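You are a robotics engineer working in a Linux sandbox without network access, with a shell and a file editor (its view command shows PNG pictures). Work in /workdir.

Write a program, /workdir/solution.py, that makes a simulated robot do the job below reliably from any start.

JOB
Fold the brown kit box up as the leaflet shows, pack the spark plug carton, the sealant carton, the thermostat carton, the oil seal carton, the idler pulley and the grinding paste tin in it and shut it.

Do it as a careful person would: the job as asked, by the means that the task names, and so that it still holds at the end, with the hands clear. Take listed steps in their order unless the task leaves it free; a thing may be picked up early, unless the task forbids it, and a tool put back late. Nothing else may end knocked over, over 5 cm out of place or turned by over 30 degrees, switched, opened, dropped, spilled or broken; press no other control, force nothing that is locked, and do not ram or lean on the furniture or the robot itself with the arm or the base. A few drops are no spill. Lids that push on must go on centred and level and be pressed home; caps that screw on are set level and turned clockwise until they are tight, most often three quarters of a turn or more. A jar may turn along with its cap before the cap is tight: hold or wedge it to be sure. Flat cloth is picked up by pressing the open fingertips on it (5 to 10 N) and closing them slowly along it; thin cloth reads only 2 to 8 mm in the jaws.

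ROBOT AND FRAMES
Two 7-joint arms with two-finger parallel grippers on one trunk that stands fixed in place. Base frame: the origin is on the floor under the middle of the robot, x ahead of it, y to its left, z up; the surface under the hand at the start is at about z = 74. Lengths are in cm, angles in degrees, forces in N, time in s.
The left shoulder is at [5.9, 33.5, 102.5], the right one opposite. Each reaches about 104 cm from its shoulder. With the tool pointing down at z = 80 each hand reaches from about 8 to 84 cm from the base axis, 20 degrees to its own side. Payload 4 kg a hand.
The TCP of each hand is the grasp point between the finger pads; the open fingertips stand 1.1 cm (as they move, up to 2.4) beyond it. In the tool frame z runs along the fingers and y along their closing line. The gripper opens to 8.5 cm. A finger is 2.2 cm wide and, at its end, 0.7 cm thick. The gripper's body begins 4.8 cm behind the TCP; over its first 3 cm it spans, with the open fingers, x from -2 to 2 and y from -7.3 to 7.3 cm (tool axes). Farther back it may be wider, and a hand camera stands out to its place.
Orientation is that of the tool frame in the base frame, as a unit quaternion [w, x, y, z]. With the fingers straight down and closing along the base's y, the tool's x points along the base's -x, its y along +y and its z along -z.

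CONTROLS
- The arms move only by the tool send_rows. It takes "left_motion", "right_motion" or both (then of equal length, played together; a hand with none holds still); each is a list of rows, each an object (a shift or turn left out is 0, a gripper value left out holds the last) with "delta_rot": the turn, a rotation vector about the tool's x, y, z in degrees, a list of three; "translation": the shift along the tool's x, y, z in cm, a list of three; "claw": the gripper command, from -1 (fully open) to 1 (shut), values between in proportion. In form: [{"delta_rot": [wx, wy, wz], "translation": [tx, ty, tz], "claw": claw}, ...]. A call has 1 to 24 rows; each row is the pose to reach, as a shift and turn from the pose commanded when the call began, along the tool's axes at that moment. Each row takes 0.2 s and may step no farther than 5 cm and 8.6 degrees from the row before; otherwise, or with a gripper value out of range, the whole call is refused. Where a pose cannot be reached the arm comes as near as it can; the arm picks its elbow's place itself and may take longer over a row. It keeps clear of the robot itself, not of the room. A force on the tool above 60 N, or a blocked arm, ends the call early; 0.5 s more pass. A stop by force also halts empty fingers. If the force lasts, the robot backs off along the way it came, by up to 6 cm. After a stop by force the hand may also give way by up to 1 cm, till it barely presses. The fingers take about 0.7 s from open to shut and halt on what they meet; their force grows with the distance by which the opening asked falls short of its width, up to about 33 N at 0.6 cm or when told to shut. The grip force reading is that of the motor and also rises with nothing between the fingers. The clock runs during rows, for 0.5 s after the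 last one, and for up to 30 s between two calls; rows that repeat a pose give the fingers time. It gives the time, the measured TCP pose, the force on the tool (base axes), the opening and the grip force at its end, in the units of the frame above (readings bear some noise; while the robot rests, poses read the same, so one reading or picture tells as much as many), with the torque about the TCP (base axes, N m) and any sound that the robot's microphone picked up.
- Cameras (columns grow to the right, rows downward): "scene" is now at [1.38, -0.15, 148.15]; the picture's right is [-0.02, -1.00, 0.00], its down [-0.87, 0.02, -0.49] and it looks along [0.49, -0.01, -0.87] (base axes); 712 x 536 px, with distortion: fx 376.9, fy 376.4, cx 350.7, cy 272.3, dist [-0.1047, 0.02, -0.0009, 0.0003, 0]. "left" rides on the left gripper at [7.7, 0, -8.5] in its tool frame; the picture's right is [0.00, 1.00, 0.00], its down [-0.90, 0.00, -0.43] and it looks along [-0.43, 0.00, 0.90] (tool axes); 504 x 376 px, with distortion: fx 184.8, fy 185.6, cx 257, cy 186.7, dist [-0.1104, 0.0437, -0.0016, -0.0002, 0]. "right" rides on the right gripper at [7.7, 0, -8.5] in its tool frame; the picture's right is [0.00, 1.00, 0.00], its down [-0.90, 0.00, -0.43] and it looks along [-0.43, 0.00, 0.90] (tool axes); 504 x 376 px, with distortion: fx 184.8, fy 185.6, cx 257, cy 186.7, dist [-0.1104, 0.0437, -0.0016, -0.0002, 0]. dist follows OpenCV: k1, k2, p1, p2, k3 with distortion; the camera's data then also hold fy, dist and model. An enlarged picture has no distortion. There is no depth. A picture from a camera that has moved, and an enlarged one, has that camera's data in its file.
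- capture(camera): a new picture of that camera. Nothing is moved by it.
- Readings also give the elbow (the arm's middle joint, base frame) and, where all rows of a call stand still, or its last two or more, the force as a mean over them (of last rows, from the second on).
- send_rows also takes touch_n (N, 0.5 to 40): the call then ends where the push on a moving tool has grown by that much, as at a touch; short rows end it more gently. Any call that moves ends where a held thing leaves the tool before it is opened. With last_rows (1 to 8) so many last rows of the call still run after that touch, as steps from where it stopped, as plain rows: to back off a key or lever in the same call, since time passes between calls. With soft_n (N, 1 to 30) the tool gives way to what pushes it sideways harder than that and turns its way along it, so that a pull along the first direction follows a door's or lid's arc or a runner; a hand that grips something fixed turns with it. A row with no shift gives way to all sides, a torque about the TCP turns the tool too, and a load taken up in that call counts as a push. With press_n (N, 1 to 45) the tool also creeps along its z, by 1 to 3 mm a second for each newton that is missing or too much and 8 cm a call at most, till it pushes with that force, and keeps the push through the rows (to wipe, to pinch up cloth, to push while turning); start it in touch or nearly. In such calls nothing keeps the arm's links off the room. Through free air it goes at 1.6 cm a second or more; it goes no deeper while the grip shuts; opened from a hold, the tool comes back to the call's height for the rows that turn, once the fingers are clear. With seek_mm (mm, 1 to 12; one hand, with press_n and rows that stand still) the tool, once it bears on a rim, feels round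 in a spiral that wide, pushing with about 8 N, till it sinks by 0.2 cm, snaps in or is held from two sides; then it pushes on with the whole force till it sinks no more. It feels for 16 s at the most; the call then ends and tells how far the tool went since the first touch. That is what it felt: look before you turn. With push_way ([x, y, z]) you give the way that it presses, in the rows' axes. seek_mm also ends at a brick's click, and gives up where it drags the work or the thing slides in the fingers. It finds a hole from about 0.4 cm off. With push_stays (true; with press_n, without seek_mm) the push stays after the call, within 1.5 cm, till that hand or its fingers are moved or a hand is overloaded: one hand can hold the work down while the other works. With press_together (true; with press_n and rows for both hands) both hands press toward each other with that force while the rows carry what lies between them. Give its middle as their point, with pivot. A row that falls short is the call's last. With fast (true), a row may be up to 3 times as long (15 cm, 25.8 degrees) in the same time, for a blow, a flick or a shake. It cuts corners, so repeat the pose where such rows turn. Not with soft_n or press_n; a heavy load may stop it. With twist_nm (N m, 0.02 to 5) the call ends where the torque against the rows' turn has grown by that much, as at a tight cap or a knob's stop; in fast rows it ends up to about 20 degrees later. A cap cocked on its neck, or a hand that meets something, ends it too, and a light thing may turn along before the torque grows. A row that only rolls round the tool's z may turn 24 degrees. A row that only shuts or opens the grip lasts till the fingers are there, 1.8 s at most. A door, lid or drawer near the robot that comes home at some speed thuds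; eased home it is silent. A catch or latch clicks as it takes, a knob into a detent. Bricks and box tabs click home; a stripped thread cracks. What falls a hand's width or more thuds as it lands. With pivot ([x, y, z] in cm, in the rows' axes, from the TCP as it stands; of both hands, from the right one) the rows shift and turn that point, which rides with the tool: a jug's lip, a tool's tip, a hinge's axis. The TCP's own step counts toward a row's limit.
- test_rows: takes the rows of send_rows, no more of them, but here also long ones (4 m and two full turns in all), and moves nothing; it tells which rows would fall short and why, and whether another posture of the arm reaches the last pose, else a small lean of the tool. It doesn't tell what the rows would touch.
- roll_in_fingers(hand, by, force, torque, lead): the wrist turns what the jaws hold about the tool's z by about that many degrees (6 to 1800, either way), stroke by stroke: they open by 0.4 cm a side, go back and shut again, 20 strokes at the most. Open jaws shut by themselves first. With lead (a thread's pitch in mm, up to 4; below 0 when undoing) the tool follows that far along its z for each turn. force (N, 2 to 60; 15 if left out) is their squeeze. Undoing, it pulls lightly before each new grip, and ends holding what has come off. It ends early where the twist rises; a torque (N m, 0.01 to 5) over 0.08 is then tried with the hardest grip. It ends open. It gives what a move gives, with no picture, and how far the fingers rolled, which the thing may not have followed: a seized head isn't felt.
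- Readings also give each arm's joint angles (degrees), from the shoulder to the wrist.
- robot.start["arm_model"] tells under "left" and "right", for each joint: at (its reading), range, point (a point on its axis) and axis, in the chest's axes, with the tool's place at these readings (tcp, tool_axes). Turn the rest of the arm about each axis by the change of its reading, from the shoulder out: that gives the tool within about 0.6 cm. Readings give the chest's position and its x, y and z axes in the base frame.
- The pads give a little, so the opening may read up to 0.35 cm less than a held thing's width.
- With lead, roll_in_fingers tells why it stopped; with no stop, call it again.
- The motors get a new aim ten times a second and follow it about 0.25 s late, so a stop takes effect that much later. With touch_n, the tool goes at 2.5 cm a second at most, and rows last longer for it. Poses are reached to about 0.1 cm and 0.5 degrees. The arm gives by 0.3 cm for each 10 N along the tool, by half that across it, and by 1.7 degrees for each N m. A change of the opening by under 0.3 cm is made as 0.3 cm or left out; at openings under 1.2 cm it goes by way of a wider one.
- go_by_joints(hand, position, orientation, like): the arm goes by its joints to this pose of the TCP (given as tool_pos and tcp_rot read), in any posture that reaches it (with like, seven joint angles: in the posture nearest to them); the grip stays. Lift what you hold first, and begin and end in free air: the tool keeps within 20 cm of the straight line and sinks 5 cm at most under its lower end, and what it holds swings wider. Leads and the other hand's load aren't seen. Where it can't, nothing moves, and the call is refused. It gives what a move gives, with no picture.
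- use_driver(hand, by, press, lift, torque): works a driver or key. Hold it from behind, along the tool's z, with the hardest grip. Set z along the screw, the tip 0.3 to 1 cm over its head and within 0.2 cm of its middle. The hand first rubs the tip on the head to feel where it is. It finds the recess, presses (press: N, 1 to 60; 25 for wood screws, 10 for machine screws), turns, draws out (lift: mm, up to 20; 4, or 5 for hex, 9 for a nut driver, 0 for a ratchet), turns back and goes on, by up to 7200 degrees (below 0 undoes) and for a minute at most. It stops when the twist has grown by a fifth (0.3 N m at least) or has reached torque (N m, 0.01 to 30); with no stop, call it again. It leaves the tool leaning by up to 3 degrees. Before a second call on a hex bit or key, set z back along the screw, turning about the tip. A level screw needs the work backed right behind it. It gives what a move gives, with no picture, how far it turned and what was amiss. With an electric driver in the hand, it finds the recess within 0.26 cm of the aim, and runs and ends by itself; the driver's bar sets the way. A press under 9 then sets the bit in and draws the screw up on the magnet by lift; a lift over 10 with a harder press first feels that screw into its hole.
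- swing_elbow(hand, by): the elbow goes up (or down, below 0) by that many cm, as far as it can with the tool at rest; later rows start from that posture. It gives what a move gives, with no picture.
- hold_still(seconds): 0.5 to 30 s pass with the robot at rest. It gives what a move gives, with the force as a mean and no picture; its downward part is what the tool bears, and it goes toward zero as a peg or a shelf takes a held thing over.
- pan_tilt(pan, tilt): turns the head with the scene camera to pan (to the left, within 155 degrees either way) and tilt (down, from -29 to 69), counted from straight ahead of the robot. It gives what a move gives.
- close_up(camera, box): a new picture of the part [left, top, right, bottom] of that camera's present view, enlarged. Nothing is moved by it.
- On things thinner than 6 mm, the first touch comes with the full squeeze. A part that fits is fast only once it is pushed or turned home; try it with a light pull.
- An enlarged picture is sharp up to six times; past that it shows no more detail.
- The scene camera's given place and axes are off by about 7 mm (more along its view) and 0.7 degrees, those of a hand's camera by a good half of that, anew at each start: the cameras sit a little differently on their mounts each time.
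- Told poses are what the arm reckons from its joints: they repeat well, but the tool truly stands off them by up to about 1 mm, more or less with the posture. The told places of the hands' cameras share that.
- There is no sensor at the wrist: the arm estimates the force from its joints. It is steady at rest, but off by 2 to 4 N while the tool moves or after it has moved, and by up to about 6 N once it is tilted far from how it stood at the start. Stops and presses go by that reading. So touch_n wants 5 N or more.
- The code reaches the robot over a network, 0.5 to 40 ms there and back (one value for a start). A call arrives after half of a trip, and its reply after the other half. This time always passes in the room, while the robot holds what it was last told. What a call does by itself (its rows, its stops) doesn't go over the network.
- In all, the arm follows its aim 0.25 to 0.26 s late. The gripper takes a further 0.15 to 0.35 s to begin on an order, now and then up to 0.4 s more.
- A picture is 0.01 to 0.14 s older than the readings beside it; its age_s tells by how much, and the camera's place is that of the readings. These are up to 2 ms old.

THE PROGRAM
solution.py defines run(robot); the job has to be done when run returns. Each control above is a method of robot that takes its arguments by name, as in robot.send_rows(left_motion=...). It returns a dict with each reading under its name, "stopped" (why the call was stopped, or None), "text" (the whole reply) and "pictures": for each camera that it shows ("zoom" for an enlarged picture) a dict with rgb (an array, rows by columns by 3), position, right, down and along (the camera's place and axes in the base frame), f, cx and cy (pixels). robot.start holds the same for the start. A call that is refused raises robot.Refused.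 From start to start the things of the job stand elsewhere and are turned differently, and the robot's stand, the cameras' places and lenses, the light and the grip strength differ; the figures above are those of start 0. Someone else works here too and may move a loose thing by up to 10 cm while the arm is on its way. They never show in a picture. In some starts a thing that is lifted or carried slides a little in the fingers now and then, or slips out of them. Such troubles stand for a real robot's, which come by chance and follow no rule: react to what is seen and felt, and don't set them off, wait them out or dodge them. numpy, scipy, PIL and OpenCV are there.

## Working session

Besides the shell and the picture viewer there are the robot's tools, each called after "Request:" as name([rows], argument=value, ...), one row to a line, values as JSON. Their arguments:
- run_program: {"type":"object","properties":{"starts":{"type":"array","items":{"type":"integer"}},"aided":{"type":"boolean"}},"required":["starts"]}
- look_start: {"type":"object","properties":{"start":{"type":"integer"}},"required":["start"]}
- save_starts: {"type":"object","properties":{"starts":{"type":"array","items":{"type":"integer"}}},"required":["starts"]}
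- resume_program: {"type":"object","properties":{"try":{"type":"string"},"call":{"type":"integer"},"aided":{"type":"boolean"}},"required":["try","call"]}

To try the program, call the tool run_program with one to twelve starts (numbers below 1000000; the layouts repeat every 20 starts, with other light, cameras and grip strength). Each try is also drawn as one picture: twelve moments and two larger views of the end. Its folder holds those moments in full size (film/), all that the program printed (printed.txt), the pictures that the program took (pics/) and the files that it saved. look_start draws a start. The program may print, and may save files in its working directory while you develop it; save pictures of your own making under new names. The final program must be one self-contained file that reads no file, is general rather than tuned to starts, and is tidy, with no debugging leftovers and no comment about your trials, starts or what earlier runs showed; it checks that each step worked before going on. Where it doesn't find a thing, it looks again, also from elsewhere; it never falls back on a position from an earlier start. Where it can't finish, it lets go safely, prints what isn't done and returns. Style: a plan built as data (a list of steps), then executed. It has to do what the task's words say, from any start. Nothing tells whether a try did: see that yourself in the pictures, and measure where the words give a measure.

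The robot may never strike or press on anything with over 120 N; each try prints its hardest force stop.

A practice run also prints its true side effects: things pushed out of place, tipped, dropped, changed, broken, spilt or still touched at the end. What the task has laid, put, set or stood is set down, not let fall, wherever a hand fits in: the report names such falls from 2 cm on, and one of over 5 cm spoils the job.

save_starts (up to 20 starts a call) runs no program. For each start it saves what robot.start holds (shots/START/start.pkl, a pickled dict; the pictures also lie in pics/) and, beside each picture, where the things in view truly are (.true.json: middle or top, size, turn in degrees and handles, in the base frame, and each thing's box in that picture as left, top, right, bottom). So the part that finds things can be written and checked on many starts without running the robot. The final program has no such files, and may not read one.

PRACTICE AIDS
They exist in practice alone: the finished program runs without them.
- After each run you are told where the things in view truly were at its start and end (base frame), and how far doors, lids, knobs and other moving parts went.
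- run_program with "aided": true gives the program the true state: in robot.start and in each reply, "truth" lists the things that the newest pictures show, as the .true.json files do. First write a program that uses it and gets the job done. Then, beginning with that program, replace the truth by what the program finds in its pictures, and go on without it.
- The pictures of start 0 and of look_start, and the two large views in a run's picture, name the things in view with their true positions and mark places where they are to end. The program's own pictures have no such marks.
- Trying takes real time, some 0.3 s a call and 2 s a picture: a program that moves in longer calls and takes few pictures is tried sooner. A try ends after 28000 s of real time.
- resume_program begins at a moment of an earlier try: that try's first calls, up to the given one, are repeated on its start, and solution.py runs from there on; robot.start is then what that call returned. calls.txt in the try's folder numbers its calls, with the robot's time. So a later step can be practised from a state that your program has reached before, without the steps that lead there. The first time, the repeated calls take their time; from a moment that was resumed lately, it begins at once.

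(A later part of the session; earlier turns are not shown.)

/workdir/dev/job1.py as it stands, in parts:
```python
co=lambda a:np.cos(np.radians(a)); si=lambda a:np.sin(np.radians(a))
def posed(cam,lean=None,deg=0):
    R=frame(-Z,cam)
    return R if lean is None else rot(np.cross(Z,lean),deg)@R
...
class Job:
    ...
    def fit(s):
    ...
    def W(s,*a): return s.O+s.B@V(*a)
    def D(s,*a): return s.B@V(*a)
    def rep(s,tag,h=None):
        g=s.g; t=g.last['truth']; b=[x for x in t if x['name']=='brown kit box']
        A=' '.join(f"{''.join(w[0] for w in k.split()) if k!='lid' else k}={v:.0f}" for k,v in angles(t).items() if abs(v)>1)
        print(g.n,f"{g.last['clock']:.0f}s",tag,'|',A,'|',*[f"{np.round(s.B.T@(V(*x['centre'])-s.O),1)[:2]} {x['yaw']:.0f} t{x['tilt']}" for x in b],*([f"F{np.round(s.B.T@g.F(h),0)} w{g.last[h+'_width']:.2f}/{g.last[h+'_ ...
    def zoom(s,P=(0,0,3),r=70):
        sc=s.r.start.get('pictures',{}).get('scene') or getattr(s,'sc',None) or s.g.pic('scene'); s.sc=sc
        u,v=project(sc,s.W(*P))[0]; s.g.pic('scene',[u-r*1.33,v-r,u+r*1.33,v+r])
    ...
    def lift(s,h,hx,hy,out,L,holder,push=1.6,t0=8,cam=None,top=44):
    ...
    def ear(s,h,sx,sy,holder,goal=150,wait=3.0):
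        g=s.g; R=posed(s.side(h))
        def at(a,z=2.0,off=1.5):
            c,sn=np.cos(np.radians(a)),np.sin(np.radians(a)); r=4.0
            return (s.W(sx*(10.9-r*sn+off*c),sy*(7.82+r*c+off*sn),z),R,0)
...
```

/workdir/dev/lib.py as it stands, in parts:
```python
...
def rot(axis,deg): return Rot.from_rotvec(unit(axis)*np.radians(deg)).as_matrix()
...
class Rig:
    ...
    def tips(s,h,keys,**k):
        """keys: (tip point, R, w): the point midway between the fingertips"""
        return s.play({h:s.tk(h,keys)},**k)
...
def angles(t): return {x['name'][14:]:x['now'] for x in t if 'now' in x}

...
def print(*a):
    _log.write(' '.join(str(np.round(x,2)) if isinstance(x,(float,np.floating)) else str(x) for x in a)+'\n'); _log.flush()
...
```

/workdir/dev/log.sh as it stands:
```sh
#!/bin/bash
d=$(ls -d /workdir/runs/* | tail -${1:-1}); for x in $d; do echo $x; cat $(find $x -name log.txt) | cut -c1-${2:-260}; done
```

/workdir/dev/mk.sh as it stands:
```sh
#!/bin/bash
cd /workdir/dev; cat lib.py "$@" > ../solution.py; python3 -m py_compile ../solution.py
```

Request:
resume_program(try="028_start8", call=22, aided=true)

```text
start 8: the program ran to its end; ended at 86 s after 6 calls; force stops 0; side effects: kit box is still touched; kit box inner is still touched; picture: runs/031_start8/film.png
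truly, at the start (base frame, cm): brown kit box middle [57.3, -7.8, 74.1], turned -12.0 degrees; spark plug carton middle [50.3, 32.0, 75.2], turned -80.0 degrees; brown kit box inside top [57.3, -7.6, 74.3], turned -12.0 degrees; sealant carton middle [82.1, 26.1, 75.1], turned 116.0 degrees; thermostat carton middle [42.3, -30.4, 75.4], turned -28.0 degrees; oil seal carton middle [47.0, -42.9, 74.9], turned 136.0 degrees; idler pulley middle [72.9, -37.5, 75.2], turned 147.0 degrees; grinding paste tin middle [60.2, 37.0, 75.2], turned -136.0 degrees; brown kit box inner wall middle [53.8, -24.1, 74.1], turned to -0.0 degrees (shut 90.0, open 0.0); brown kit box wall top middle [54.4, -21.3, 74.1], turned to -0.0 degrees (shut 90.0, open 0.0); brown kit box front wall middle [55.0, -18.4, 74.1], turned to -0.0 degrees (shut 90.0, open 0.0); brown kit box right front ear middle [68.1, -21.1, 74.1], turned to -0.0 degrees (shut 90.0, open 0.0); brown kit box left lid wing middle [49.8, 15.8, 74.1], turned to 0.0 degrees (shut 90.0, open 0.0); brown kit box left front ear middle [42.0, -15.5, 74.1], turned to -0.0 degrees (shut 90.0, open 0.0); brown kit box lid middle [61.7, 12.9, 74.1], turned to 0.0 degrees (shut 90.0, open 0.0); brown kit box lid flap middle [63.8, 22.5, 74.1], turned to 0.0 degrees (shut 90.0, open 0.0)
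truly, at the end (base frame, cm): brown kit box middle [58.1, -7.7, 74.1], turned -13.0 degrees; spark plug carton middle [50.3, 32.0, 75.2], turned -80.0 degrees; brown kit box inside top [58.1, -7.5, 74.3], turned -13.0 degrees; sealant carton middle [82.1, 26.1, 75.1], turned 116.0 degrees; thermostat carton middle [42.3, -30.4, 75.4], turned -28.0 degrees; oil seal carton middle [47.0, -42.9, 74.9], turned 136.0 degrees; idler pulley middle [72.9, -37.5, 75.2], turned 147.0 degrees; grinding paste tin middle [60.2, 37.0, 75.2], turned -136.0 degrees; brown kit box inner wall middle [55.3, -19.4, 76.4], turned to 118.5 degrees (shut 90.0, open 0.0); brown kit box front wall middle [55.6, -18.2, 74.3], turned to 4.0 degrees (shut 90.0, open 0.0); brown kit box back wall middle [60.6, 2.9, 74.1], turned to 0.2 degrees (shut 90.0, open 0.0); brown kit box wall top middle [54.9, -21.1, 74.7], turned to 18.2 degrees (shut 90.0, open 0.0); brown kit box left front ear middle [47.7, -13.7, 77.6], turned to 82.5 degrees (shut 90.0, open 0.0); brown kit box right front ear middle [64.6, -17.7, 77.5], turned to 81.1 degrees (shut 90.0, open 0.0); brown kit box left side middle [46.9, -5.0, 76.7], turned to 71.7 degrees (shut 90.0, open 0.0); brown kit box right side middle [69.2, -10.3, 76.7], turned to 73.2 degrees (shut 90.0, open 0.0)
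truly, parts that move: brown kit box inner wall turns from 90 (shut) to 0 (open) degrees: -0 at the start, -0 to 118.5 on the way, 118.5 at the end; brown kit box wall top turns from 90 (shut) to 0 (open) degrees: -0 at the start, -0 to 22.4 on the way, 18.2 at the end; brown kit box front wall turns from 90 (shut) to 0 (open) degrees: -0 at the start, -0.1 to 4 on the way, 4 at the end; brown kit box right front ear turns from 90 (shut) to 0 (open) degrees: -0 at the start, -0 to 81.1 on the way, 81.1 at the end; brown kit box left lid wing turns from 90 (shut) to 0 (open) degrees: 0 at the start, 0 to 0 on the way, 0 at the end; brown kit box left front ear turns from 90 (shut) to 0 (open) degrees: -0 at the start, -0 to 145.9 on the way, 82.5 at the end; brown kit box lid turns from 90 (shut) to 0 (open) degrees: 0 at the start, 0 to 0 on the way, 0 at the end; brown kit box lid flap turns from 90 (shut) to 0 (open) degrees: 0 at the start, 0 to 0 on the way, 0 at the end
```

```bash
cd /workdir; dev/log.sh; python3 dev/show.py c4 w420
```

```text
/workdir/runs/031_start8
2 82s up | iw=40 wt=22 ls=72 rfe=81 rs=73 lfe=82 lbe=-1 | [0.2 0.5] -13 t0 F[ -0. -10.   7.] w0.00/27 tip[  0.2 -16.5   4.8]
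3 85s arc | iw=49 wt=22 fw=3 rfe=81 ls=72 lfe=82 rs=73 lbe=-1 | [0.2 0.5] -13 t0 F[ 0. -6.  2.] w0.00/27 tip[  0.1 -16.3   3.4]
4 86s up | iw=118 fw=4 wt=18 lfe=82 rfe=81 ls=72 rs=73 lbe=-1 | [0.2 0.5] -13 t0 F[ 0. -3.  1.] w0.00/26 tip[ 0.1 -9.7  4.1]
/workdir/runs/031_start8 1
```

View /workdir/pics/t.png

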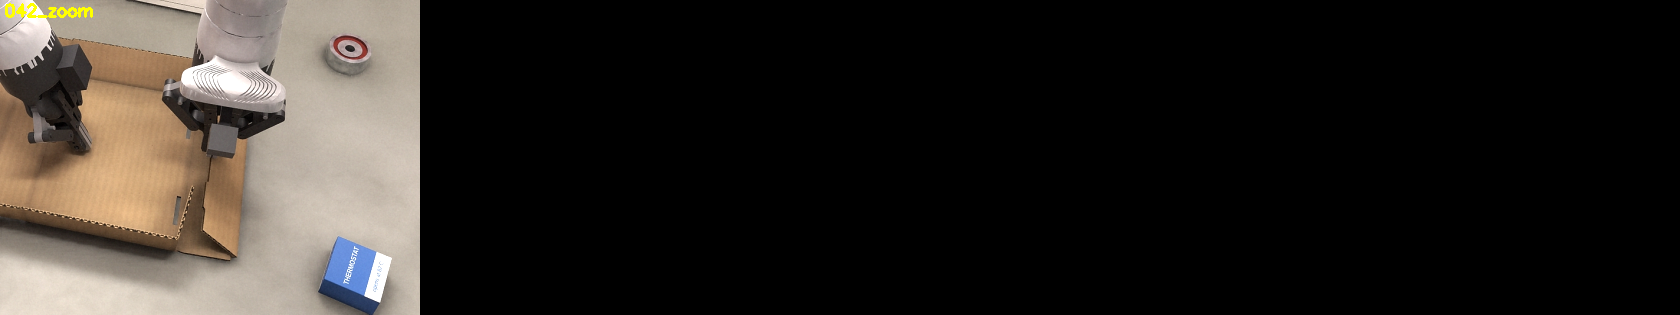

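```bash
cd /workdir/dev; cat > e13.py <<'E'
def run(robot):
    j=Job(robot); g=j.g; h='right'
    R=posed(j.D(-1,0,0))
    def at(y,z,w=0,R=R): return (j.W(0,y-0.66-w/2,z),R,w)     # y of the leading finger's back
    def st(y,z,w,lam):                                          # the outer finger's inner tip corner
        return (j.W(0,y+w/2*np.cos(np.radians(lam)),z+w/2*np.sin(np.radians(lam))),rot(j.D(1,0,0),lam)@R,w)
    g.tips(h,[at(-9.3,2.6)]*12); j.rep('over',h)
    g.tips(h,[at(-12,4),at(-16,4)]); j.rep('rest',h)
    j.setup=lambda h,first,*a: g.tips(h,[first])
    j.lift(h,0,-8.15,(0,-1),6.2,(0,3.5),cam=j.D(-1,0,0),top=44)
    g.tips(h,[at(y,z) for y,z in((-10.2,4),(-8.9,4))]); j.rep('up',h); j.zoom((0,-8,4))
    if angles(g.last['truth'])['front wall']<30: return
    g.tips(h,[at(-15,4),st(-18,2.6,5.5,45)]); j.rep('back',h); j.zoom((0,-8,4))
    for k in((-15,3.2,5.5,45),(-12,4.4,5.5,45),(-10,4,5.5,45),(-8.3,3.2,5.5,45),(-8.3,2.8,4.8,35),(-8.3,2.5,4,25),(-8.3,2.3,3,10),(-8.3,2.2,2,0),(-8.3,2.2,1.3,0),(-8.3,2.2,0.8,0)):
        g.tips(h,[st(*k)]*2); j.rep(f'{k}',h)
        if 'click' in g.last['text']: print(g.last['text'])
        if k[2] in(4.8,3,0.8) or k[0]==-10: j.zoom((0,-8,4))
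    g.tips(h,[st(-9.3,2.2,3,0)]*4+[st(-9.3,9,3,0),(j.W(0,-22,14),R,3)]); j.rep('off',h); j.zoom((0,-8,4))
E
./mk.sh job1.py e13.py; tail -3 ../runs/031_start8/calls.txt | cut -c1-150
```

```text
26 86.3 s send_rows
27 86.3 s capture
28 86.3 s close_up
```

Request:
resume_program(try="031_start8", call=26, aided=true)

```text
start 8: the program ran to its end; ended at 98 s after 8 calls; force stops 1, the hardest at 73 N; side effects: kit box is still touched; kit box inner is still touched; picture: runs/032_start8/film.png
truly, at the start (base frame, cm): brown kit box middle [57.3, -7.8, 74.1], turned -12.0 degrees; spark plug carton middle [50.3, 32.0, 75.2], turned -80.0 degrees; brown kit box inside top [57.3, -7.6, 74.3], turned -12.0 degrees; sealant carton middle [82.1, 26.1, 75.1], turned 116.0 degrees; thermostat carton middle [42.3, -30.4, 75.4], turned -28.0 degrees; oil seal carton middle [47.0, -42.9, 74.9], turned 136.0 degrees; idler pulley middle [72.9, -37.5, 75.2], turned 147.0 degrees; grinding paste tin middle [60.2, 37.0, 75.2], turned -136.0 degrees; brown kit box inner wall middle [53.8, -24.1, 74.1], turned to -0.0 degrees (shut 90.0, open 0.0); brown kit box wall top middle [54.4, -21.3, 74.1], turned to -0.0 degrees (shut 90.0, open 0.0); brown kit box front wall middle [55.0, -18.4, 74.1], turned to -0.0 degrees (shut 90.0, open 0.0); brown kit box right front ear middle [68.1, -21.1, 74.1], turned to -0.0 degrees (shut 90.0, open 0.0); brown kit box left lid wing middle [49.8, 15.8, 74.1], turned to 0.0 degrees (shut 90.0, open 0.0); brown kit box left front ear middle [42.0, -15.5, 74.1], turned to -0.0 degrees (shut 90.0, open 0.0); brown kit box lid middle [61.7, 12.9, 74.1], turned to 0.0 degrees (shut 90.0, open 0.0); brown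 kit box lid flap middle [63.8, 22.5, 74.1], turned to 0.0 degrees (shut 90.0, open 0.0)
truly, at the end (base frame, cm): brown kit box middle [58.8, -6.0, 74.1], turned -13.0 degrees; spark plug carton middle [50.3, 32.0, 75.2], turned -80.0 degrees; brown kit box inside top [58.8, -5.8, 74.3], turned -13.0 degrees; sealant carton middle [82.1, 26.1, 75.1], turned 116.0 degrees; thermostat carton middle [42.3, -30.4, 75.4], turned -28.0 degrees; oil seal carton middle [47.0, -42.9, 74.9], turned 136.0 degrees; idler pulley middle [72.9, -37.5, 75.2], turned 147.0 degrees; grinding paste tin middle [60.2, 37.0, 75.2], turned -136.0 degrees; brown kit box inner wall middle [56.0, -17.9, 76.6], turned to 118.2 degrees (shut 90.0, open 0.0); brown kit box front wall middle [56.3, -16.5, 74.3], turned to 3.6 degrees (shut 90.0, open 0.0); brown kit box wall top middle [55.6, -19.4, 74.6], turned to 11.6 degrees (shut 90.0, open 0.0); brown kit box back wall middle [61.3, 4.6, 74.1], turned to 0.0 degrees (shut 90.0, open 0.0); brown kit box left front ear middle [48.4, -12.0, 77.6], turned to 82.3 degrees (shut 90.0, open 0.0); brown kit box right front ear middle [65.3, -16.0, 77.5], turned to 80.9 degrees (shut 90.0, open 0.0); brown kit box left side middle [47.6, -3.3, 76.7], turned to 71.7 degrees (shut 90.0, open 0.0); brown kit box right side middle [69.9, -8.6, 76.7], turned to 73.2 degrees (shut 90.0, open 0.0)
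truly, parts that move: brown kit box inner wall turns from 90 (shut) to 0 (open) degrees: -0 at the start, -0 to 137.2 on the way, 118.2 at the end; brown kit box wall top turns from 90 (shut) to 0 (open) degrees: -0 at the start, -0 to 22.4 on the way, 11.6 at the end; brown kit box front wall turns from 90 (shut) to 0 (open) degrees: -0 at the start, -0.1 to 4 on the way, 3.6 at the end; brown kit box right front ear turns from 90 (shut) to 0 (open) degrees: -0 at the start, -0 to 81.1 on the way, 80.9 at the end; brown kit box left lid wing turns from 90 (shut) to 0 (open) degrees: 0 at the start, 0 to 0 on the way, 0 at the end; brown kit box left front ear turns from 90 (shut) to 0 (open) degrees: -0 at the start, -0 to 145.9 on the way, 82.3 at the end; brown kit box lid turns from 90 (shut) to 0 (open) degrees: 0 at the start, 0 to 0 on the way, 0 at the end; brown kit box lid flap turns from 90 (shut) to 0 (open) degrees: 0 at the start, 0 to 0 on the way, 0 at the end
```

```bash
cd /workdir; dev/log.sh; python3 dev/show.py c4 w420
```

```text
/workdir/runs/032_start8
1 89s over | iw=137 wt=17 rfe=81 lfe=82 ls=72 rs=73 lbe=-1 | [0. 0.] -13 t0 F[0. 0. 3.] w0.00/26 tip[-0.1 -9.8  2.7]
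2 90s rest | iw=75 wt=9 rfe=81 lfe=82 ls=72 rs=73 lbe=-1 | [0. 0.] -13 t0 F[-1.  2.  0.] w0.00/27 tip[ -0.1 -16.6   4. ]
4 95s up | iw=113 fw=3 wt=13 lfe=82 rfe=81 ls=72 rs=73 lbe=-1 | [0.1 0.3] -13 t0 F[ 0. -2. -0.] w0.00/27 tip[ -0.  -11.5   4.3]
  stopped 5 stopped in row 5 (right hand): the force on the tool passed its limit at 73 N (the readings are from after the stop); the commanded pose is now the measured one
5 97s arc | iw=57 wt=4 ls=72 rs=73 lfe=82 rfe=81 lbe=-1 | [0.3 1.8] -13 t0 F[ 0. -4. -3.] w0.00/26 tip[ -0.  -16.1   4.1]
6 98s up | iw=118 fw=4 wt=12 lfe=82 rfe=81 ls=72 rs=73 lbe=-1 | [0.3 1.8] -13 t0 F[ 0. -2. -1.] w0.00/26 tip[ 0.1 -9.6  4.1]
/workdir/runs/032_start8 1
```

View /workdir/pics/t.png

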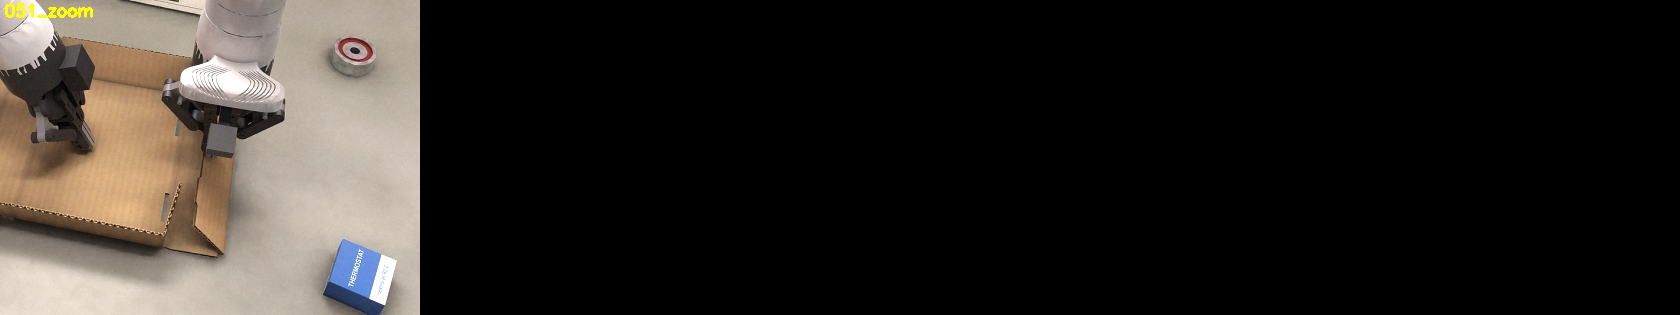

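```bash
cd /workdir/dev; python3 - <<'E'
s=open('e13.py').read()
i=s.index("    j.setup=lambda"); k=s.index("    if angles")
s=s[:i]+'''    def gr(a,lam,w,d=3.0): return (j.W(0,-8.15-5.97*co(a)+d*si(lam),0.2+5.97*si(a)+d*co(lam)),rot(j.D(-1,0,0),lam)@R,w)
    g.tips(h,[at(-16,7),gr(0,0,4.5,7),gr(0,0,4.5,7),gr(0,0,4.5)]+[gr(0,0,0)]*5); j.rep('grip',h)
    g.tips(h,[gr(a,a*0.4,0) for a in(6,14,24,36,48,60,70,70,70)]); j.rep('up',h); j.zoom((0,-8,4))
    g.tips(h,[gr(70,28,4)]*3+[gr(70,28,4,7),at(-12,13,4),at(-18,11,4)]); j.rep('let go',h)
'''+s[k:].replace("at(-15,4),","").replace("<30","<20")
open('e13.py','w').write(s)
E
./mk.sh job1.py e13.py
```

```text
(no output)
```

Request:
resume_program(try="031_start8", call=26, aided=true)

```text
start 8: the program ran to its end; ended at 114 s after 25 calls; force stops 0; side effects: kit box is still touched; picture: runs/033_start8/film.png
truly, at the start (base frame, cm): brown kit box middle [57.3, -7.8, 74.1], turned -12.0 degrees; spark plug carton middle [50.3, 32.0, 75.2], turned -80.0 degrees; brown kit box inside top [57.3, -7.6, 74.3], turned -12.0 degrees; sealant carton middle [82.1, 26.1, 75.1], turned 116.0 degrees; thermostat carton middle [42.3, -30.4, 75.4], turned -28.0 degrees; oil seal carton middle [47.0, -42.9, 74.9], turned 136.0 degrees; idler pulley middle [72.9, -37.5, 75.2], turned 147.0 degrees; grinding paste tin middle [60.2, 37.0, 75.2], turned -136.0 degrees; brown kit box inner wall middle [53.8, -24.1, 74.1], turned to -0.0 degrees (shut 90.0, open 0.0); brown kit box wall top middle [54.4, -21.3, 74.1], turned to -0.0 degrees (shut 90.0, open 0.0); brown kit box front wall middle [55.0, -18.4, 74.1], turned to -0.0 degrees (shut 90.0, open 0.0); brown kit box right front ear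 middle [68.1, -21.1, 74.1], turned to -0.0 degrees (shut 90.0, open 0.0); brown kit box left lid wing middle [49.8, 15.8, 74.1], turned to 0.0 degrees (shut 90.0, open 0.0); brown kit box left front ear middle [42.0, -15.5, 74.1], turned to -0.0 degrees (shut 90.0, open 0.0); brown kit box lid middle [61.7, 12.9, 74.1], turned to 0.0 degrees (shut 90.0, open 0.0); brown kit box lid flap middle [63.8, 22.5, 74.1], turned to 0.0 degrees (shut 90.0, open 0.0)
truly, at the end (base frame, cm): brown kit box middle [57.9, -8.4, 74.1], turned -14.0 degrees; spark plug carton middle [50.3, 32.0, 75.2], turned -80.0 degrees; brown kit box inside top [57.9, -8.2, 74.3], turned -14.0 degrees; sealant carton middle [82.1, 26.1, 75.1], turned 116.0 degrees; thermostat carton middle [42.3, -30.4, 75.4], turned -28.0 degrees; oil seal carton middle [47.0, -42.9, 74.9], turned 136.0 degrees; idler pulley middle [72.9, -37.5, 75.2], turned 147.0 degrees; grinding paste tin middle [60.2, 37.0, 75.2], turned -136.0 degrees; brown kit box back wall middle [60.5, 2.1, 74.2], turned to 0.6 degrees (shut 90.0, open 0.0); brown kit box inner wall middle [55.2, -18.9, 80.6], turned to 72.1 degrees (shut 90.0, open 0.0); brown kit box wall top middle [54.9, -20.1, 78.2], turned to 6.0 degrees (shut 90.0, open 0.0); brown kit box front wall middle [55.4, -18.1, 76.1], turned to 45.7 degrees (shut 90.0, open 0.0); brown kit box left back ear middle [49.5, 4.8, 76.7], turned to -1.0 degrees (shut 90.0, open 0.0); brown kit box left side middle [46.9, -5.6, 76.7], turned to 76.1 degrees (shut 90.0, open 0.0); brown kit box right back ear middle [71.5, -0.7, 76.7], turned to -0.4 degrees (shut 90.0, open 0.0); brown kit box right side middle [68.9, -11.1, 76.7], turned to 74.6 degrees (shut 90.0,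 open 0.0)
truly, parts that move: brown kit box inner wall turns from 90 (shut) to 0 (open) degrees: -0 at the start, -0 to 137.2 on the way, 72.1 at the end; brown kit box wall top turns from 90 (shut) to 0 (open) degrees: -0 at the start, -0 to 18.2 on the way, 6 at the end; brown kit box front wall turns from 90 (shut) to 0 (open) degrees: -0 at the start, -0 to 93.2 on the way, 45.7 at the end; brown kit box right front ear turns from 90 (shut) to 0 (open) degrees: -0 at the start, -0 to 121 on the way, 95.9 at the end; brown kit box left lid wing turns from 90 (shut) to 0 (open) degrees: 0 at the start, 0 to 0 on the way, 0 at the end; brown kit box left front ear turns from 90 (shut) to 0 (open) degrees: -0 at the start, -0 to 124.1 on the way, 102.3 at the end; brown kit box lid turns from 90 (shut) to 0 (open) degrees: 0 at the start, 0 to 0 on the way, 0 at the end; brown kit box lid flap turns from 90 (shut) to 0 (open) degrees: 0 at the start, 0 to 0 on the way, 0 at the end
```

```bash
cd /workdir; dev/log.sh; python3 dev/show.py c4 w420
```

```text
/workdir/runs/033_start8
1 89s over | iw=137 wt=17 rfe=81 lfe=82 ls=72 rs=73 | [0. 0.] -13 t0 F[0. 0. 3.] w0.00/26 tip[-0.1 -9.8  2.7]
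2 90s rest | iw=75 wt=9 rfe=81 lfe=82 ls=72 rs=73 | [0. 0.] -13 t0 F[-1.  2.  0.] w0.00/27 tip[ -0.1 -16.6   4. ]
3 93s grip | iw=81 wt=9 rfe=81 lfe=82 ls=72 rs=73 | [0. 0.] -13 t0 F[-1. -2. -0.] w0.29/28 tip[ -0.1 -14.1   3.1]
  GAP 2.4 row 6 of 9
4 95s up | iw=42 wt=7 fw=70 lfe=82 rfe=83 ls=72 rs=73 | [0. 0.] -13 t0 F[ 1. -4. -2.] w0.29/28 tip[-0.  -8.8  8.2]
  GAP 1.7 row 3 of 10
7 98s let go | iw=66 ls=72 wt=9 rs=73 lbe=-1 fw=33 | [0. 0.] -13 t0 F[ 1.  0. -0.] w4.00/0 tip[ -0.1 -20.6  10.9]
8 99s back | iw=66 wt=9 fw=33 ls=72 rs=73 rfe=81 lfe=82 | [0. 0.] -13 t0 F[-1. -1.  0.] w5.47/0 tip[  0.  -15.9   4.5]
10 100s (-15, 3.2, 5.5, 45) | iw=76 wt=9 fw=38 rfe=81 lfe=82 ls=72 rs=73 | [0. 0.] -13 t0 F[-2. -1. -1.] w5.47/0 tip[  0.  -13.    5.1]
11 101s (-12, 4.4, 5.5, 45) | iw=76 wt=10 fw=49 lfe=82 rfe=81 ls=72 rs=73 | [ 0.  -0.1] -13 t0 F[-1. -2. -3.] w5.50/1 tip[-0.  -9.9  6.3]
12 102s (-10, 4, 5.5, 45) | iw=76 wt=8 fw=63 rfe=81 lfe=82 ls=72 rs=73 | [ 0.  -0.1] -13 t0 F[-1. -6.  2.] w5.70/6 tip[ 0.  -8.2  6. ]
14 104s (-8.3, 3.2, 5.5, 45) | iw=79 wt=3 fw=72 rfe=83 lfe=83 ls=72 rs=73 | [0. 0.] -13 t0 F[ -4. -15.  12.] w6.05/17 tip[ 0.1 -7.2  5.5]
15 105s (-8.3, 2.8, 4.8, 35) | iw=90 wt=2 fw=74 rfe=90 lfe=92 ls=72 rs=73 | [0. 0.] -13 t0 F[ -4. -15.  16.] w5.73/32 tip[ 0.1 -6.8  5. ]
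17 106s (-8.3, 2.5, 4, 25) | iw=90 wt=2 fw=83 rfe=104 lfe=106 ls=74 rs=74 | [0. 0.] -13 t0 F[-5. -3. 20.] w5.73/32 tip[ 0.1 -6.1  4.8]
18 108s (-8.3, 2.3, 3, 10) | iw=90 wt=2 fw=93 rfe=121 lfe=124 ls=80 rs=80 | [ 0.  -0.1] -13 t0 F[-0. 11. 19.] w5.70/30 tip[ 0.1 -5.3  4.4]
20 109s (-8.3, 2.2, 2, 0) | iw=92 wt=6 fw=81 rfe=99 lfe=106 ls=77 rs=78 | [ 0.  -0.1] -13 t0 F[-2.  2. 15.] w5.18/30 tip[ 0.2 -6.7  3.6]
21 110s (-8.3, 2.2, 1.3, 0) | iw=92 wt=6 fw=79 rfe=97 lfe=104 ls=77 rs=78 | [ 0.  -0.1] -13 t0 F[-1.  4. 15.] w5.18/30 tip[ 0.2 -6.8  3.6]
22 111s (-8.3, 2.2, 0.8, 0) | iw=93 wt=6 fw=78 rfe=96 lfe=102 ls=78 rs=78 | [ 0.  -0.2] -13 t0 F[ 0.  6. 15.] w5.18/30 tip[ 0.2 -6.9  3.6]
  stopped 24 stopped in row 8 (right hand): the held thing left the tool; the commanded pose is now the measured one
24 114s off | iw=72 wt=6 fw=46 ls=76 rs=75 | [-0.  -0.7] -14 t0 F[-2.  1. -0.] w3.01/0 tip[ -0.  -14.2  11.1]
/workdir/runs/033_start8 7
```

View /workdir/pics/t.png

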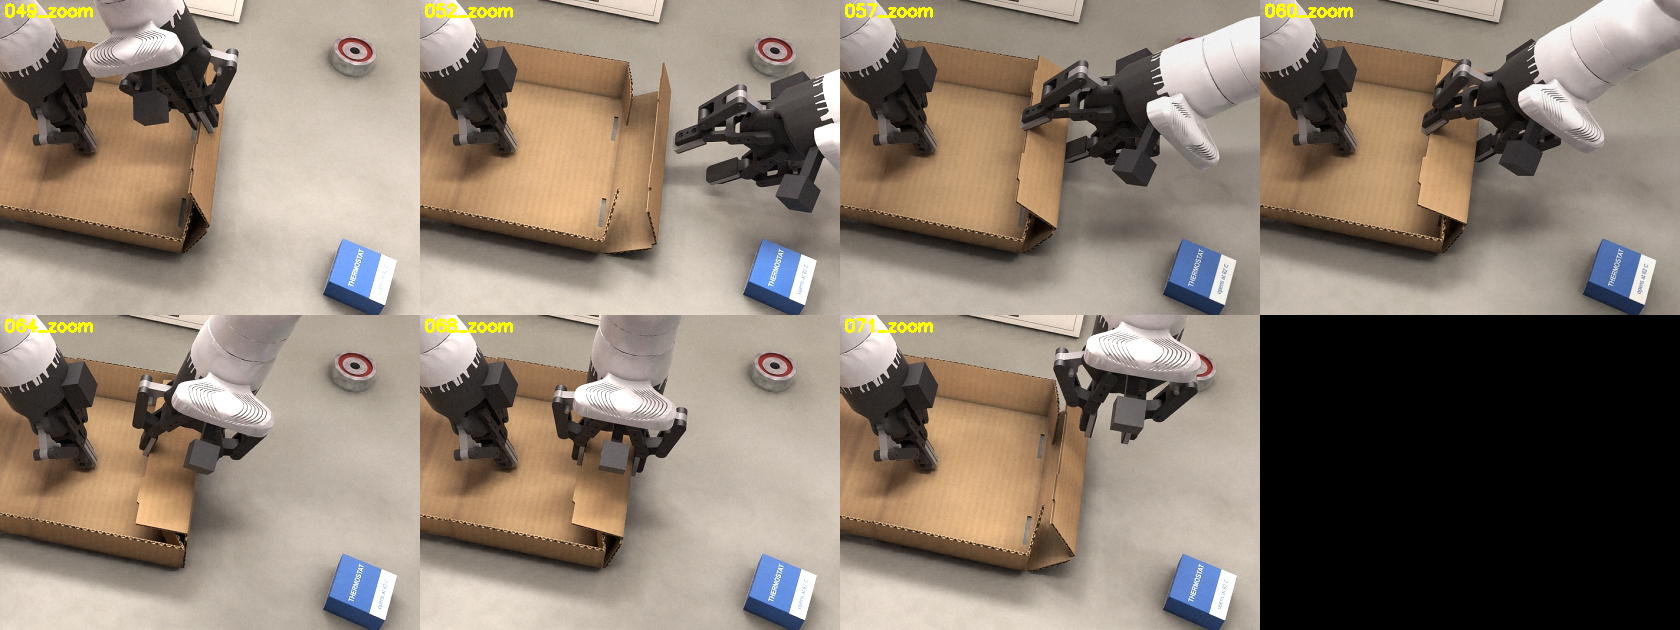

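```bash
cd /workdir/dev; python3 - <<'E'
s=open('e13.py').read()
s=s.replace("gr(a,a*0.4,0) for a in(6,14,24,36,48,60,70,70,70)]); j.rep('up',h); j.zoom((0,-8,4))","gr(a,a*0.2,0) for a in(6,14,24,36,48,60,72,84,84,84,84,84)]); j.rep('up',h)")
s=s.replace("[gr(70,28,4)]*3+[gr(70,28,4,7),at(-12,13,4),at(-18,11,4)]","[gr(84,17,4)]*3+[gr(70,14,4,5),gr(60,10,4,7.5),at(-16,12,4)]")
i=s.index("    g.tips(h,[st(-18"); k=s.index("    g.tips(h,[st(-9.3")
s=s[:i]+'''    g.tips(h,[st(-19,6,4.2,50),st(-17,3,4.2,50)]); j.rep('back',h)
    for k in((-12,3.2,4.2,50),(-10,3.6,4.2,50),(-8.3,3.7,4.2,50),(-8.3,3.3,4,40),(-8.3,2.9,3.7,30),(-8.3,2.6,3,20),(-8.3,2.4,2.2,10),(-8.3,2.3,1.4,0),(-8.3,2.3,0.7,0)):
        g.tips(h,[st(*k)]*2); j.rep(f'{k}',h)
        if 'click' in g.last['text']: print(g.last['text'][:400])
        if k[1] in(3.7,2.9,2.3): j.zoom((0,-8,4))
'''+s[k:]
open('e13.py','w').write(s)
E
./mk.sh job1.py e13.py
```

```text
(no output)
```

Request:
resume_program(try="031_start8", call=26, aided=true)

```text
start 8: the program ran to its end; ended at 114 s after 22 calls; force stops 0; side effects: kit box is still touched; picture: runs/034_start8/film.png
truly, at the start (base frame, cm): brown kit box middle [57.3, -7.8, 74.1], turned -12.0 degrees; spark plug carton middle [50.3, 32.0, 75.2], turned -80.0 degrees; brown kit box inside top [57.3, -7.6, 74.3], turned -12.0 degrees; sealant carton middle [82.1, 26.1, 75.1], turned 116.0 degrees; thermostat carton middle [42.3, -30.4, 75.4], turned -28.0 degrees; oil seal carton middle [47.0, -42.9, 74.9], turned 136.0 degrees; idler pulley middle [72.9, -37.5, 75.2], turned 147.0 degrees; grinding paste tin middle [60.2, 37.0, 75.2], turned -136.0 degrees; brown kit box inner wall middle [53.8, -24.1, 74.1], turned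 to -0.0 degrees (shut 90.0, open 0.0); brown kit box wall top middle [54.4, -21.3, 74.1], turned to -0.0 degrees (shut 90.0, open 0.0); brown kit box front wall middle [55.0, -18.4, 74.1], turned to -0.0 degrees (shut 90.0, open 0.0); brown kit box right front ear middle [68.1, -21.1, 74.1], turned to -0.0 degrees (shut 90.0, open 0.0); brown kit box left lid wing middle [49.8, 15.8, 74.1], turned to 0.0 degrees (shut 90.0, open 0.0); brown kit box left front ear middle [42.0, -15.5, 74.1], turned to -0.0 degrees (shut 90.0, open 0.0); brown kit box lid middle [61.7, 12.9, 74.1], turned to 0.0 degrees (shut 90.0, open 0.0); brown kit box lid flap middle [63.8, 22.5, 74.1], turned to 0.0 degrees (shut 90.0, open 0.0)
truly, at the end (base frame, cm): brown kit box middle [58.3, -7.6, 74.1], turned -13.0 degrees; spark plug carton middle [50.3, 32.0, 75.2], turned -80.0 degrees; brown kit box inside top [58.3, -7.4, 74.3], turned -13.0 degrees; sealant carton middle [82.1, 26.1, 75.1], turned 116.0 degrees; thermostat carton middle [42.3, -30.4, 75.4], turned -28.0 degrees; oil seal carton middle [47.0, -42.9, 74.9], turned 136.0 degrees; idler pulley middle [72.9, -37.5, 75.2], turned 147.0 degrees; grinding paste tin middle [60.2, 37.0, 75.2], turned -136.0 degrees; brown kit box back wall middle [60.7, 3.0, 74.2], turned to 0.0 degrees (shut 90.0, open 0.0); brown kit box left side middle [47.3, -5.0, 76.7], turned to 76.1 degrees (shut 90.0, open 0.0); brown kit box right side middle [69.3, -10.1, 76.7], turned to 77.0 degrees (shut 90.0, open 0.0); brown kit box left back ear middle [49.7, 5.4, 76.7], turned to -1.1 degrees (shut 90.0, open 0.0); brown kit box right back ear middle [71.7, 0.3, 76.7], turned to -0.7 degrees (shut 90.0, open 0.0); brown kit box front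 wall middle [56.1, -17.1, 76.3], turned to 53.3 degrees (shut 90.0, open 0.0); brown kit box inner wall middle [56.0, -17.5, 81.2], turned to 60.9 degrees (shut 90.0, open 0.0); brown kit box left front ear middle [48.2, -13.7, 77.4], turned to 82.7 degrees (shut 90.0, open 0.0)
truly, parts that move: brown kit box inner wall turns from 90 (shut) to 0 (open) degrees: -0 at the start, -0 to 137.2 on the way, 60.9 at the end; brown kit box wall top turns from 90 (shut) to 0 (open) degrees: -0 at the start, -0 to 18.2 on the way, 13.6 at the end; brown kit box front wall turns from 90 (shut) to 0 (open) degrees: -0 at the start, -0 to 94.6 on the way, 53.3 at the end; brown kit box right front ear turns from 90 (shut) to 0 (open) degrees: -0 at the start, -0 to 111.4 on the way, 111.4 at the end; brown kit box left lid wing turns from 90 (shut) to 0 (open) degrees: 0 at the start, 0 to 0 on the way, 0 at the end; brown kit box left front ear turns from 90 (shut) to 0 (open) degrees: -0 at the start, -0 to 115.3 on the way, 82.7 at the end; brown kit box lid turns from 90 (shut) to 0 (open) degrees: 0 at the start, 0 to 0 on the way, 0 at the end; brown kit box lid flap turns from 90 (shut) to 0 (open) degrees: 0 at the start, 0 to 0 on the way, 0 at the end
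```

```bash
cd /workdir; dev/log.sh; python3 dev/show.py c3 w500
```

```text
/workdir/runs/034_start8
1 89s over | iw=137 wt=17 rfe=81 lfe=82 ls=72 rs=73 | [0. 0.] -13 t0 F[0. 0. 3.] w0.00/26 tip[-0.1 -9.8  2.7]
2 90s rest | iw=75 wt=9 rfe=81 lfe=82 ls=72 rs=73 | [0. 0.] -13 t0 F[-1.  2.  0.] w0.00/27 tip[ -0.1 -16.6   4. ]
3 93s grip | iw=81 wt=9 rfe=81 lfe=82 ls=72 rs=73 | [0. 0.] -13 t0 F[-1. -2.  0.] w0.29/28 tip[ -0.  -14.1   3. ]
4 96s up | iw=19 wt=5 fw=84 rfe=87 lfe=87 ls=72 rs=73 | [0. 0.] -13 t0 F[ 0. -5. -4.] w0.32/28 tip[-0.  -8.   8.8]
5 98s let go | iw=53 wt=9 ls=72 rs=73 lbe=-1 fw=41 | [0. 0.] -13 t0 F[ 1.  0. -2.] w4.00/0 tip[ -0.  -18.6  12. ]
6 100s back | wt=9 iw=53 fw=41 ls=72 rs=73 rfe=81 lfe=83 | [0. 0.] -13 t0 F[-2. -2.  2.] w4.29/0 tip[ -0.  -15.6   4.5]
7 101s (-12, 3.2, 4.2, 50) | wt=11 iw=79 fw=62 rfe=81 lfe=83 ls=72 rs=73 | [0. 0.] -13 t0 F[-1. -2.  1.] w4.29/0 tip[  0.1 -10.6   4.8]
8 102s (-10, 3.6, 4.2, 50) | wt=11 iw=78 fw=72 lfe=85 rfe=83 ls=72 rs=73 | [0. 0.] -13 t0 F[-2. -2.  2.] w4.32/0 tip[-0.  -8.6  5.2]
9 104s (-8.3, 3.7, 4.2, 50) | wt=9 iw=69 fw=88 rfe=98 lfe=100 ls=72 rs=73 | [0. 0.] -13 t0 F[-2. -6.  2.] w4.19/1 tip[ 0.  -7.   5.3]
12 105s (-8.3, 3.3, 4, 40) | wt=9 iw=69 fw=95 rfe=110 lfe=111 ls=74 rs=75 | [0. 0.] -13 t0 F[-1. -1. 10.] w4.06/5 tip[ 0.1 -6.4  5.1]
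  stopped 13 stopped in row 2 (right hand): the held thing left the tool; the commanded pose is now the measured one
13 106s (-8.3, 2.9, 3.7, 30) | wt=10 iw=70 fw=94 rfe=110 lfe=112 ls=74 rs=75 | [0.1 0. ] -13 t0 F[-3. -2.  6.] w3.78/3 tip[ 0.2 -6.3  5.3]
  stopped 15 stopped in row 4 (right hand): the held thing left the tool; the commanded pose is now the measured one
15 108s (-8.3, 2.6, 3, 20) | wt=11 iw=73 fw=94 rfe=109 lfe=113 ls=76 rs=77 | [0.2 0.1] -13 t0 F[-1. -3.  4.] w3.07/2 tip[ 0.3 -6.2  5.7]
16 109s (-8.3, 2.4, 2.2, 10) | wt=12 iw=75 fw=95 rfe=111 lfe=114 ls=78 rs=78 | [0.2 0.1] -13 t0 F[-8. -3. 52.] w2.85/25 tip[ 0.3 -6.2  5.7]
17 110s (-8.3, 2.3, 1.4, 0) | wt=13 iw=76 fw=94 rfe=111 lfe=115 ls=78 rs=78 | [0.2 0.1] -13 t0 F[-10.   3.  56.] w2.69/27 tip[ 0.3 -6.1  5.9]
19 111s (-8.3, 2.3, 0.7, 0) | wt=14 iw=76 fw=94 rfe=111 lfe=115 ls=79 rs=79 | [0.2 0.1] -13 t0 F[-8.  7. 55.] w2.69/27 tip[ 0.3 -6.1  5.9]
21 114s off | ls=76 rs=77 lbe=-1 fw=53 iw=61 lfe=83 | [0.2 0.1] -13 t0 F[-1.  0. -2.] w3.04/0 tip[ -0.1 -21.9  13.9]
/workdir/runs/034_start8 5
```

View /workdir/pics/t.png

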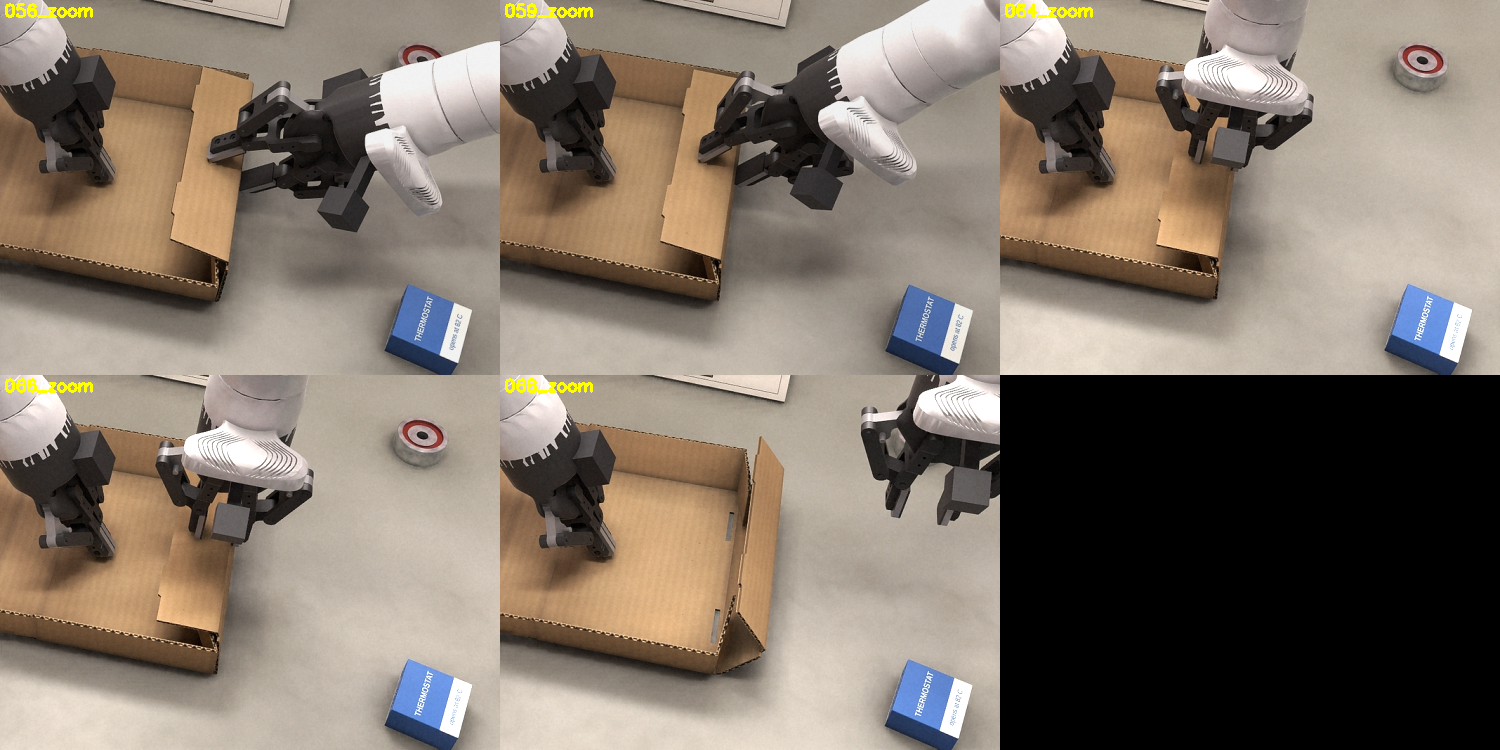

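```bash
cd /workdir/dev; python3 - <<'E'
s=open('job1.py').read()
s=s.replace("def at(a,z=2.0,off=1.5)","def at(a,z=1.1,off=1.5)")
open('job1.py','w').write(s)
E
cat > e10.py <<'E'
def run(robot):
    j=Job(robot); g=j.g; h='right'
    for sx in(-1,1):
        at=j.lift(h,sx*10.65,0,(sx,0),5.35,(-4*sx,0.5)); r=4.3; L=5.35
        over=lambda a:at(r*co(a)+0.15*si(a)+0.66,min(r-0.8,0.15+r*si(a)-0.15*co(a)))
        g.tips(h,[over(a) for a in np.linspace(95,148,5)]); j.rep('148',h)
        for a in((158,168,176) if sx<0 else (166,)):
            g.tips(h,[over(a)]*2); j.rep(a,h)
        g.tips(h,[over(a)]*(10 if sx<0 else 15)); j.rep('held',h)
        g.tips(h,[over(a) for a in (150,130,110,95)]+[at(2.2,L+1.5)]); j.rep('rest',h); j.fit()
    j.ear('right',1,-1,(0,4)); j.ear('right',-1,-1,(0,4)); j.fit(); j.zoom()
E
./mk.sh job1.py e10.py; python3 fake.py 8 2>&1| grep -i -e gap -e error
```

```text
  GAP 1.7 row 4 of 5
  GAP 1.4 row 0 of 2
  GAP 0.8 row 0 of 2
    if min(gaps)<0.9: raise RuntimeError('hands too near')
RuntimeError: hands too near
```

Request:
resume_program(try="020_start8", call=2, aided=true)

```text
start 8: the program crashed; ended at 33 s after 5 calls; force stops 0; side effects: kit box is still touched; kit box left side is still touched; picture: runs/035_start8/film.png
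truly, at the start (base frame, cm): brown kit box middle [57.3, -7.8, 74.1], turned -12.0 degrees; spark plug carton middle [50.3, 32.0, 75.2], turned -80.0 degrees; brown kit box inside top [57.3, -7.6, 74.3], turned -12.0 degrees; sealant carton middle [82.1, 26.1, 75.1], turned 116.0 degrees; thermostat carton middle [42.3, -30.4, 75.4], turned -28.0 degrees; oil seal carton middle [47.0, -42.9, 74.9], turned 136.0 degrees; idler pulley middle [72.9, -37.5, 75.2], turned 147.0 degrees; grinding paste tin middle [60.2, 37.0, 75.2], turned -136.0 degrees; brown kit box inner wall middle [53.8, -24.1, 74.1], turned to -0.0 degrees (shut 90.0, open 0.0); brown kit box wall top middle [54.4, -21.3, 74.1], turned to -0.0 degrees (shut 90.0, open 0.0); brown kit box front wall middle [55.0, -18.4, 74.1], turned to -0.0 degrees (shut 90.0, open 0.0); brown kit box right front ear middle [68.1, -21.1, 74.1], turned to -0.0 degrees (shut 90.0, open 0.0); brown kit box left lid wing middle [49.8, 15.8, 74.1], turned to 0.0 degrees (shut 90.0, open 0.0); brown kit box left front ear middle [42.0, -15.5, 74.1], turned to -0.0 degrees (shut 90.0, open 0.0); brown kit box lid middle [61.7, 12.9, 74.1], turned to 0.0 degrees (shut 90.0, open 0.0); brown kit box lid flap middle [63.8, 22.5, 74.1], turned to 0.0 degrees (shut 90.0, open 0.0)
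truly, at the end (base frame, cm): brown kit box middle [58.0, -8.0, 74.1], turned -12.0 degrees; spark plug carton middle [50.3, 32.0, 75.2], turned -80.0 degrees; brown kit box inside top [58.0, -7.8, 74.3], turned -12.0 degrees; sealant carton middle [82.1, 26.1, 75.1], turned 116.0 degrees; thermostat carton middle [42.3, -30.4, 75.4], turned -28.0 degrees; oil seal carton middle [47.0, -42.9, 74.9], turned 136.0 degrees; idler pulley middle [72.9, -37.5, 75.2], turned 147.0 degrees; grinding paste tin middle [60.2, 37.0, 75.2], turned -136.0 degrees; brown kit box left side middle [49.6, -6.2, 75.8], turned to 141.6 degrees (shut 90.0, open 0.0); brown kit box right side middle [71.0, -10.7, 74.2], turned to 0.1 degrees (shut 90.0, open 0.0); brown kit box back wall middle [60.2, 2.6, 74.1], turned to 0.1 degrees (shut 90.0, open 0.0); brown kit box left back ear middle [51.3, 4.3, 76.3], turned to -13.1 degrees (shut 90.0, open 0.0); brown kit box left front ear middle [47.0, -16.6, 76.3], turned to -13.1 degrees (shut 90.0, open 0.0); brown kit box front wall middle [55.8, -18.6, 74.2], turned to 0.1 degrees (shut 90.0, open 0.0); brown kit box right back ear middle [73.2, -0.1, 74.2], turned to 0.2 degrees (shut 90.0, open 0.0); brown kit box right front ear middle [68.8, -21.2, 74.2], turned to 0.0 degrees (shut 90.0, open 0.0)
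truly, parts that move: brown kit box inner wall turns from 90 (shut) to 0 (open) degrees: -0 at the start, -0 to -0 on the way, -0 at the end; brown kit box wall top turns from 90 (shut) to 0 (open) degrees: -0 at the start, -0 to -0 on the way, -0 at the end; brown kit box front wall turns from 90 (shut) to 0 (open) degrees: -0 at the start, -0 to 0.1 on the way, 0.1 at the end; brown kit box right front ear turns from 90 (shut) to 0 (open) degrees: -0 at the start, -0 to -0 on the way, 0 at the end; brown kit box left lid wing turns from 90 (shut) to 0 (open) degrees: 0 at the start, 0 to 0 on the way, 0 at the end; brown kit box left front ear turns from 90 (shut) to 0 (open) degrees: -0 at the start, -13.1 to -0 on the way, -13.1 at the end; brown kit box lid turns from 90 (shut) to 0 (open) degrees: 0 at the start, 0 to 0 on the way, 0 at the end; brown kit box lid flap turns from 90 (shut) to 0 (open) degrees: 0 at the start, 0 to 0 on the way, 0 at the end
Traceback (most recent call last):
  File "solution.py", line 237, in run
    g.tips(h,[over(a)]*2); j.rep(a,h)
    ~~~~~~^^^^^^^^^^^^^^^
  File "solution.py", line 57, in tips
    return s.play({h:s.tk(h,keys)},**k)
           ~~~~~~^^^^^^^^^^^^^^^^^^^^^^
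  File "solution.py", line 40, in play
    if min(gaps)<0.9: raise RuntimeError('hands too near')
                      ^^^^^^^^^^^^^^^^^^^^^^^^^^^^^^^^^^^^
RuntimeError: hands too near
```

```bash
cd /workdir; dev/log.sh
```

```text
/workdir/runs/035_start8
2 28s up | ls=46 | [ 0.6 -0.1] -12 t0 F[-9. -1.  1.] w0.00/26 tip[-14.2  -0.    3.8]
3 31s arc | ls=69 | [ 0.7 -0. ] -12 t0 F[-7. -1.  2.] w0.00/26 tip[-13.2  -0.1   3.3]
  GAP 1.7 row 4 of 5
4 32s 148 | ls=136 lbe=-2 lfe=-2 | [ 0.7 -0. ] -12 t0 F[-6. -1.  4.] w0.00/27 tip[-7.9 -0.   2.7]
  GAP 1.4 row 0 of 2
5 33s 158 | ls=142 lbe=-13 lfe=-13 | [ 0.7 -0. ] -12 t0 F[-8. -3. 11.] w0.00/27 tip[-7.6 -0.1  2.4]
  GAP 0.8 row 0 of 2
```

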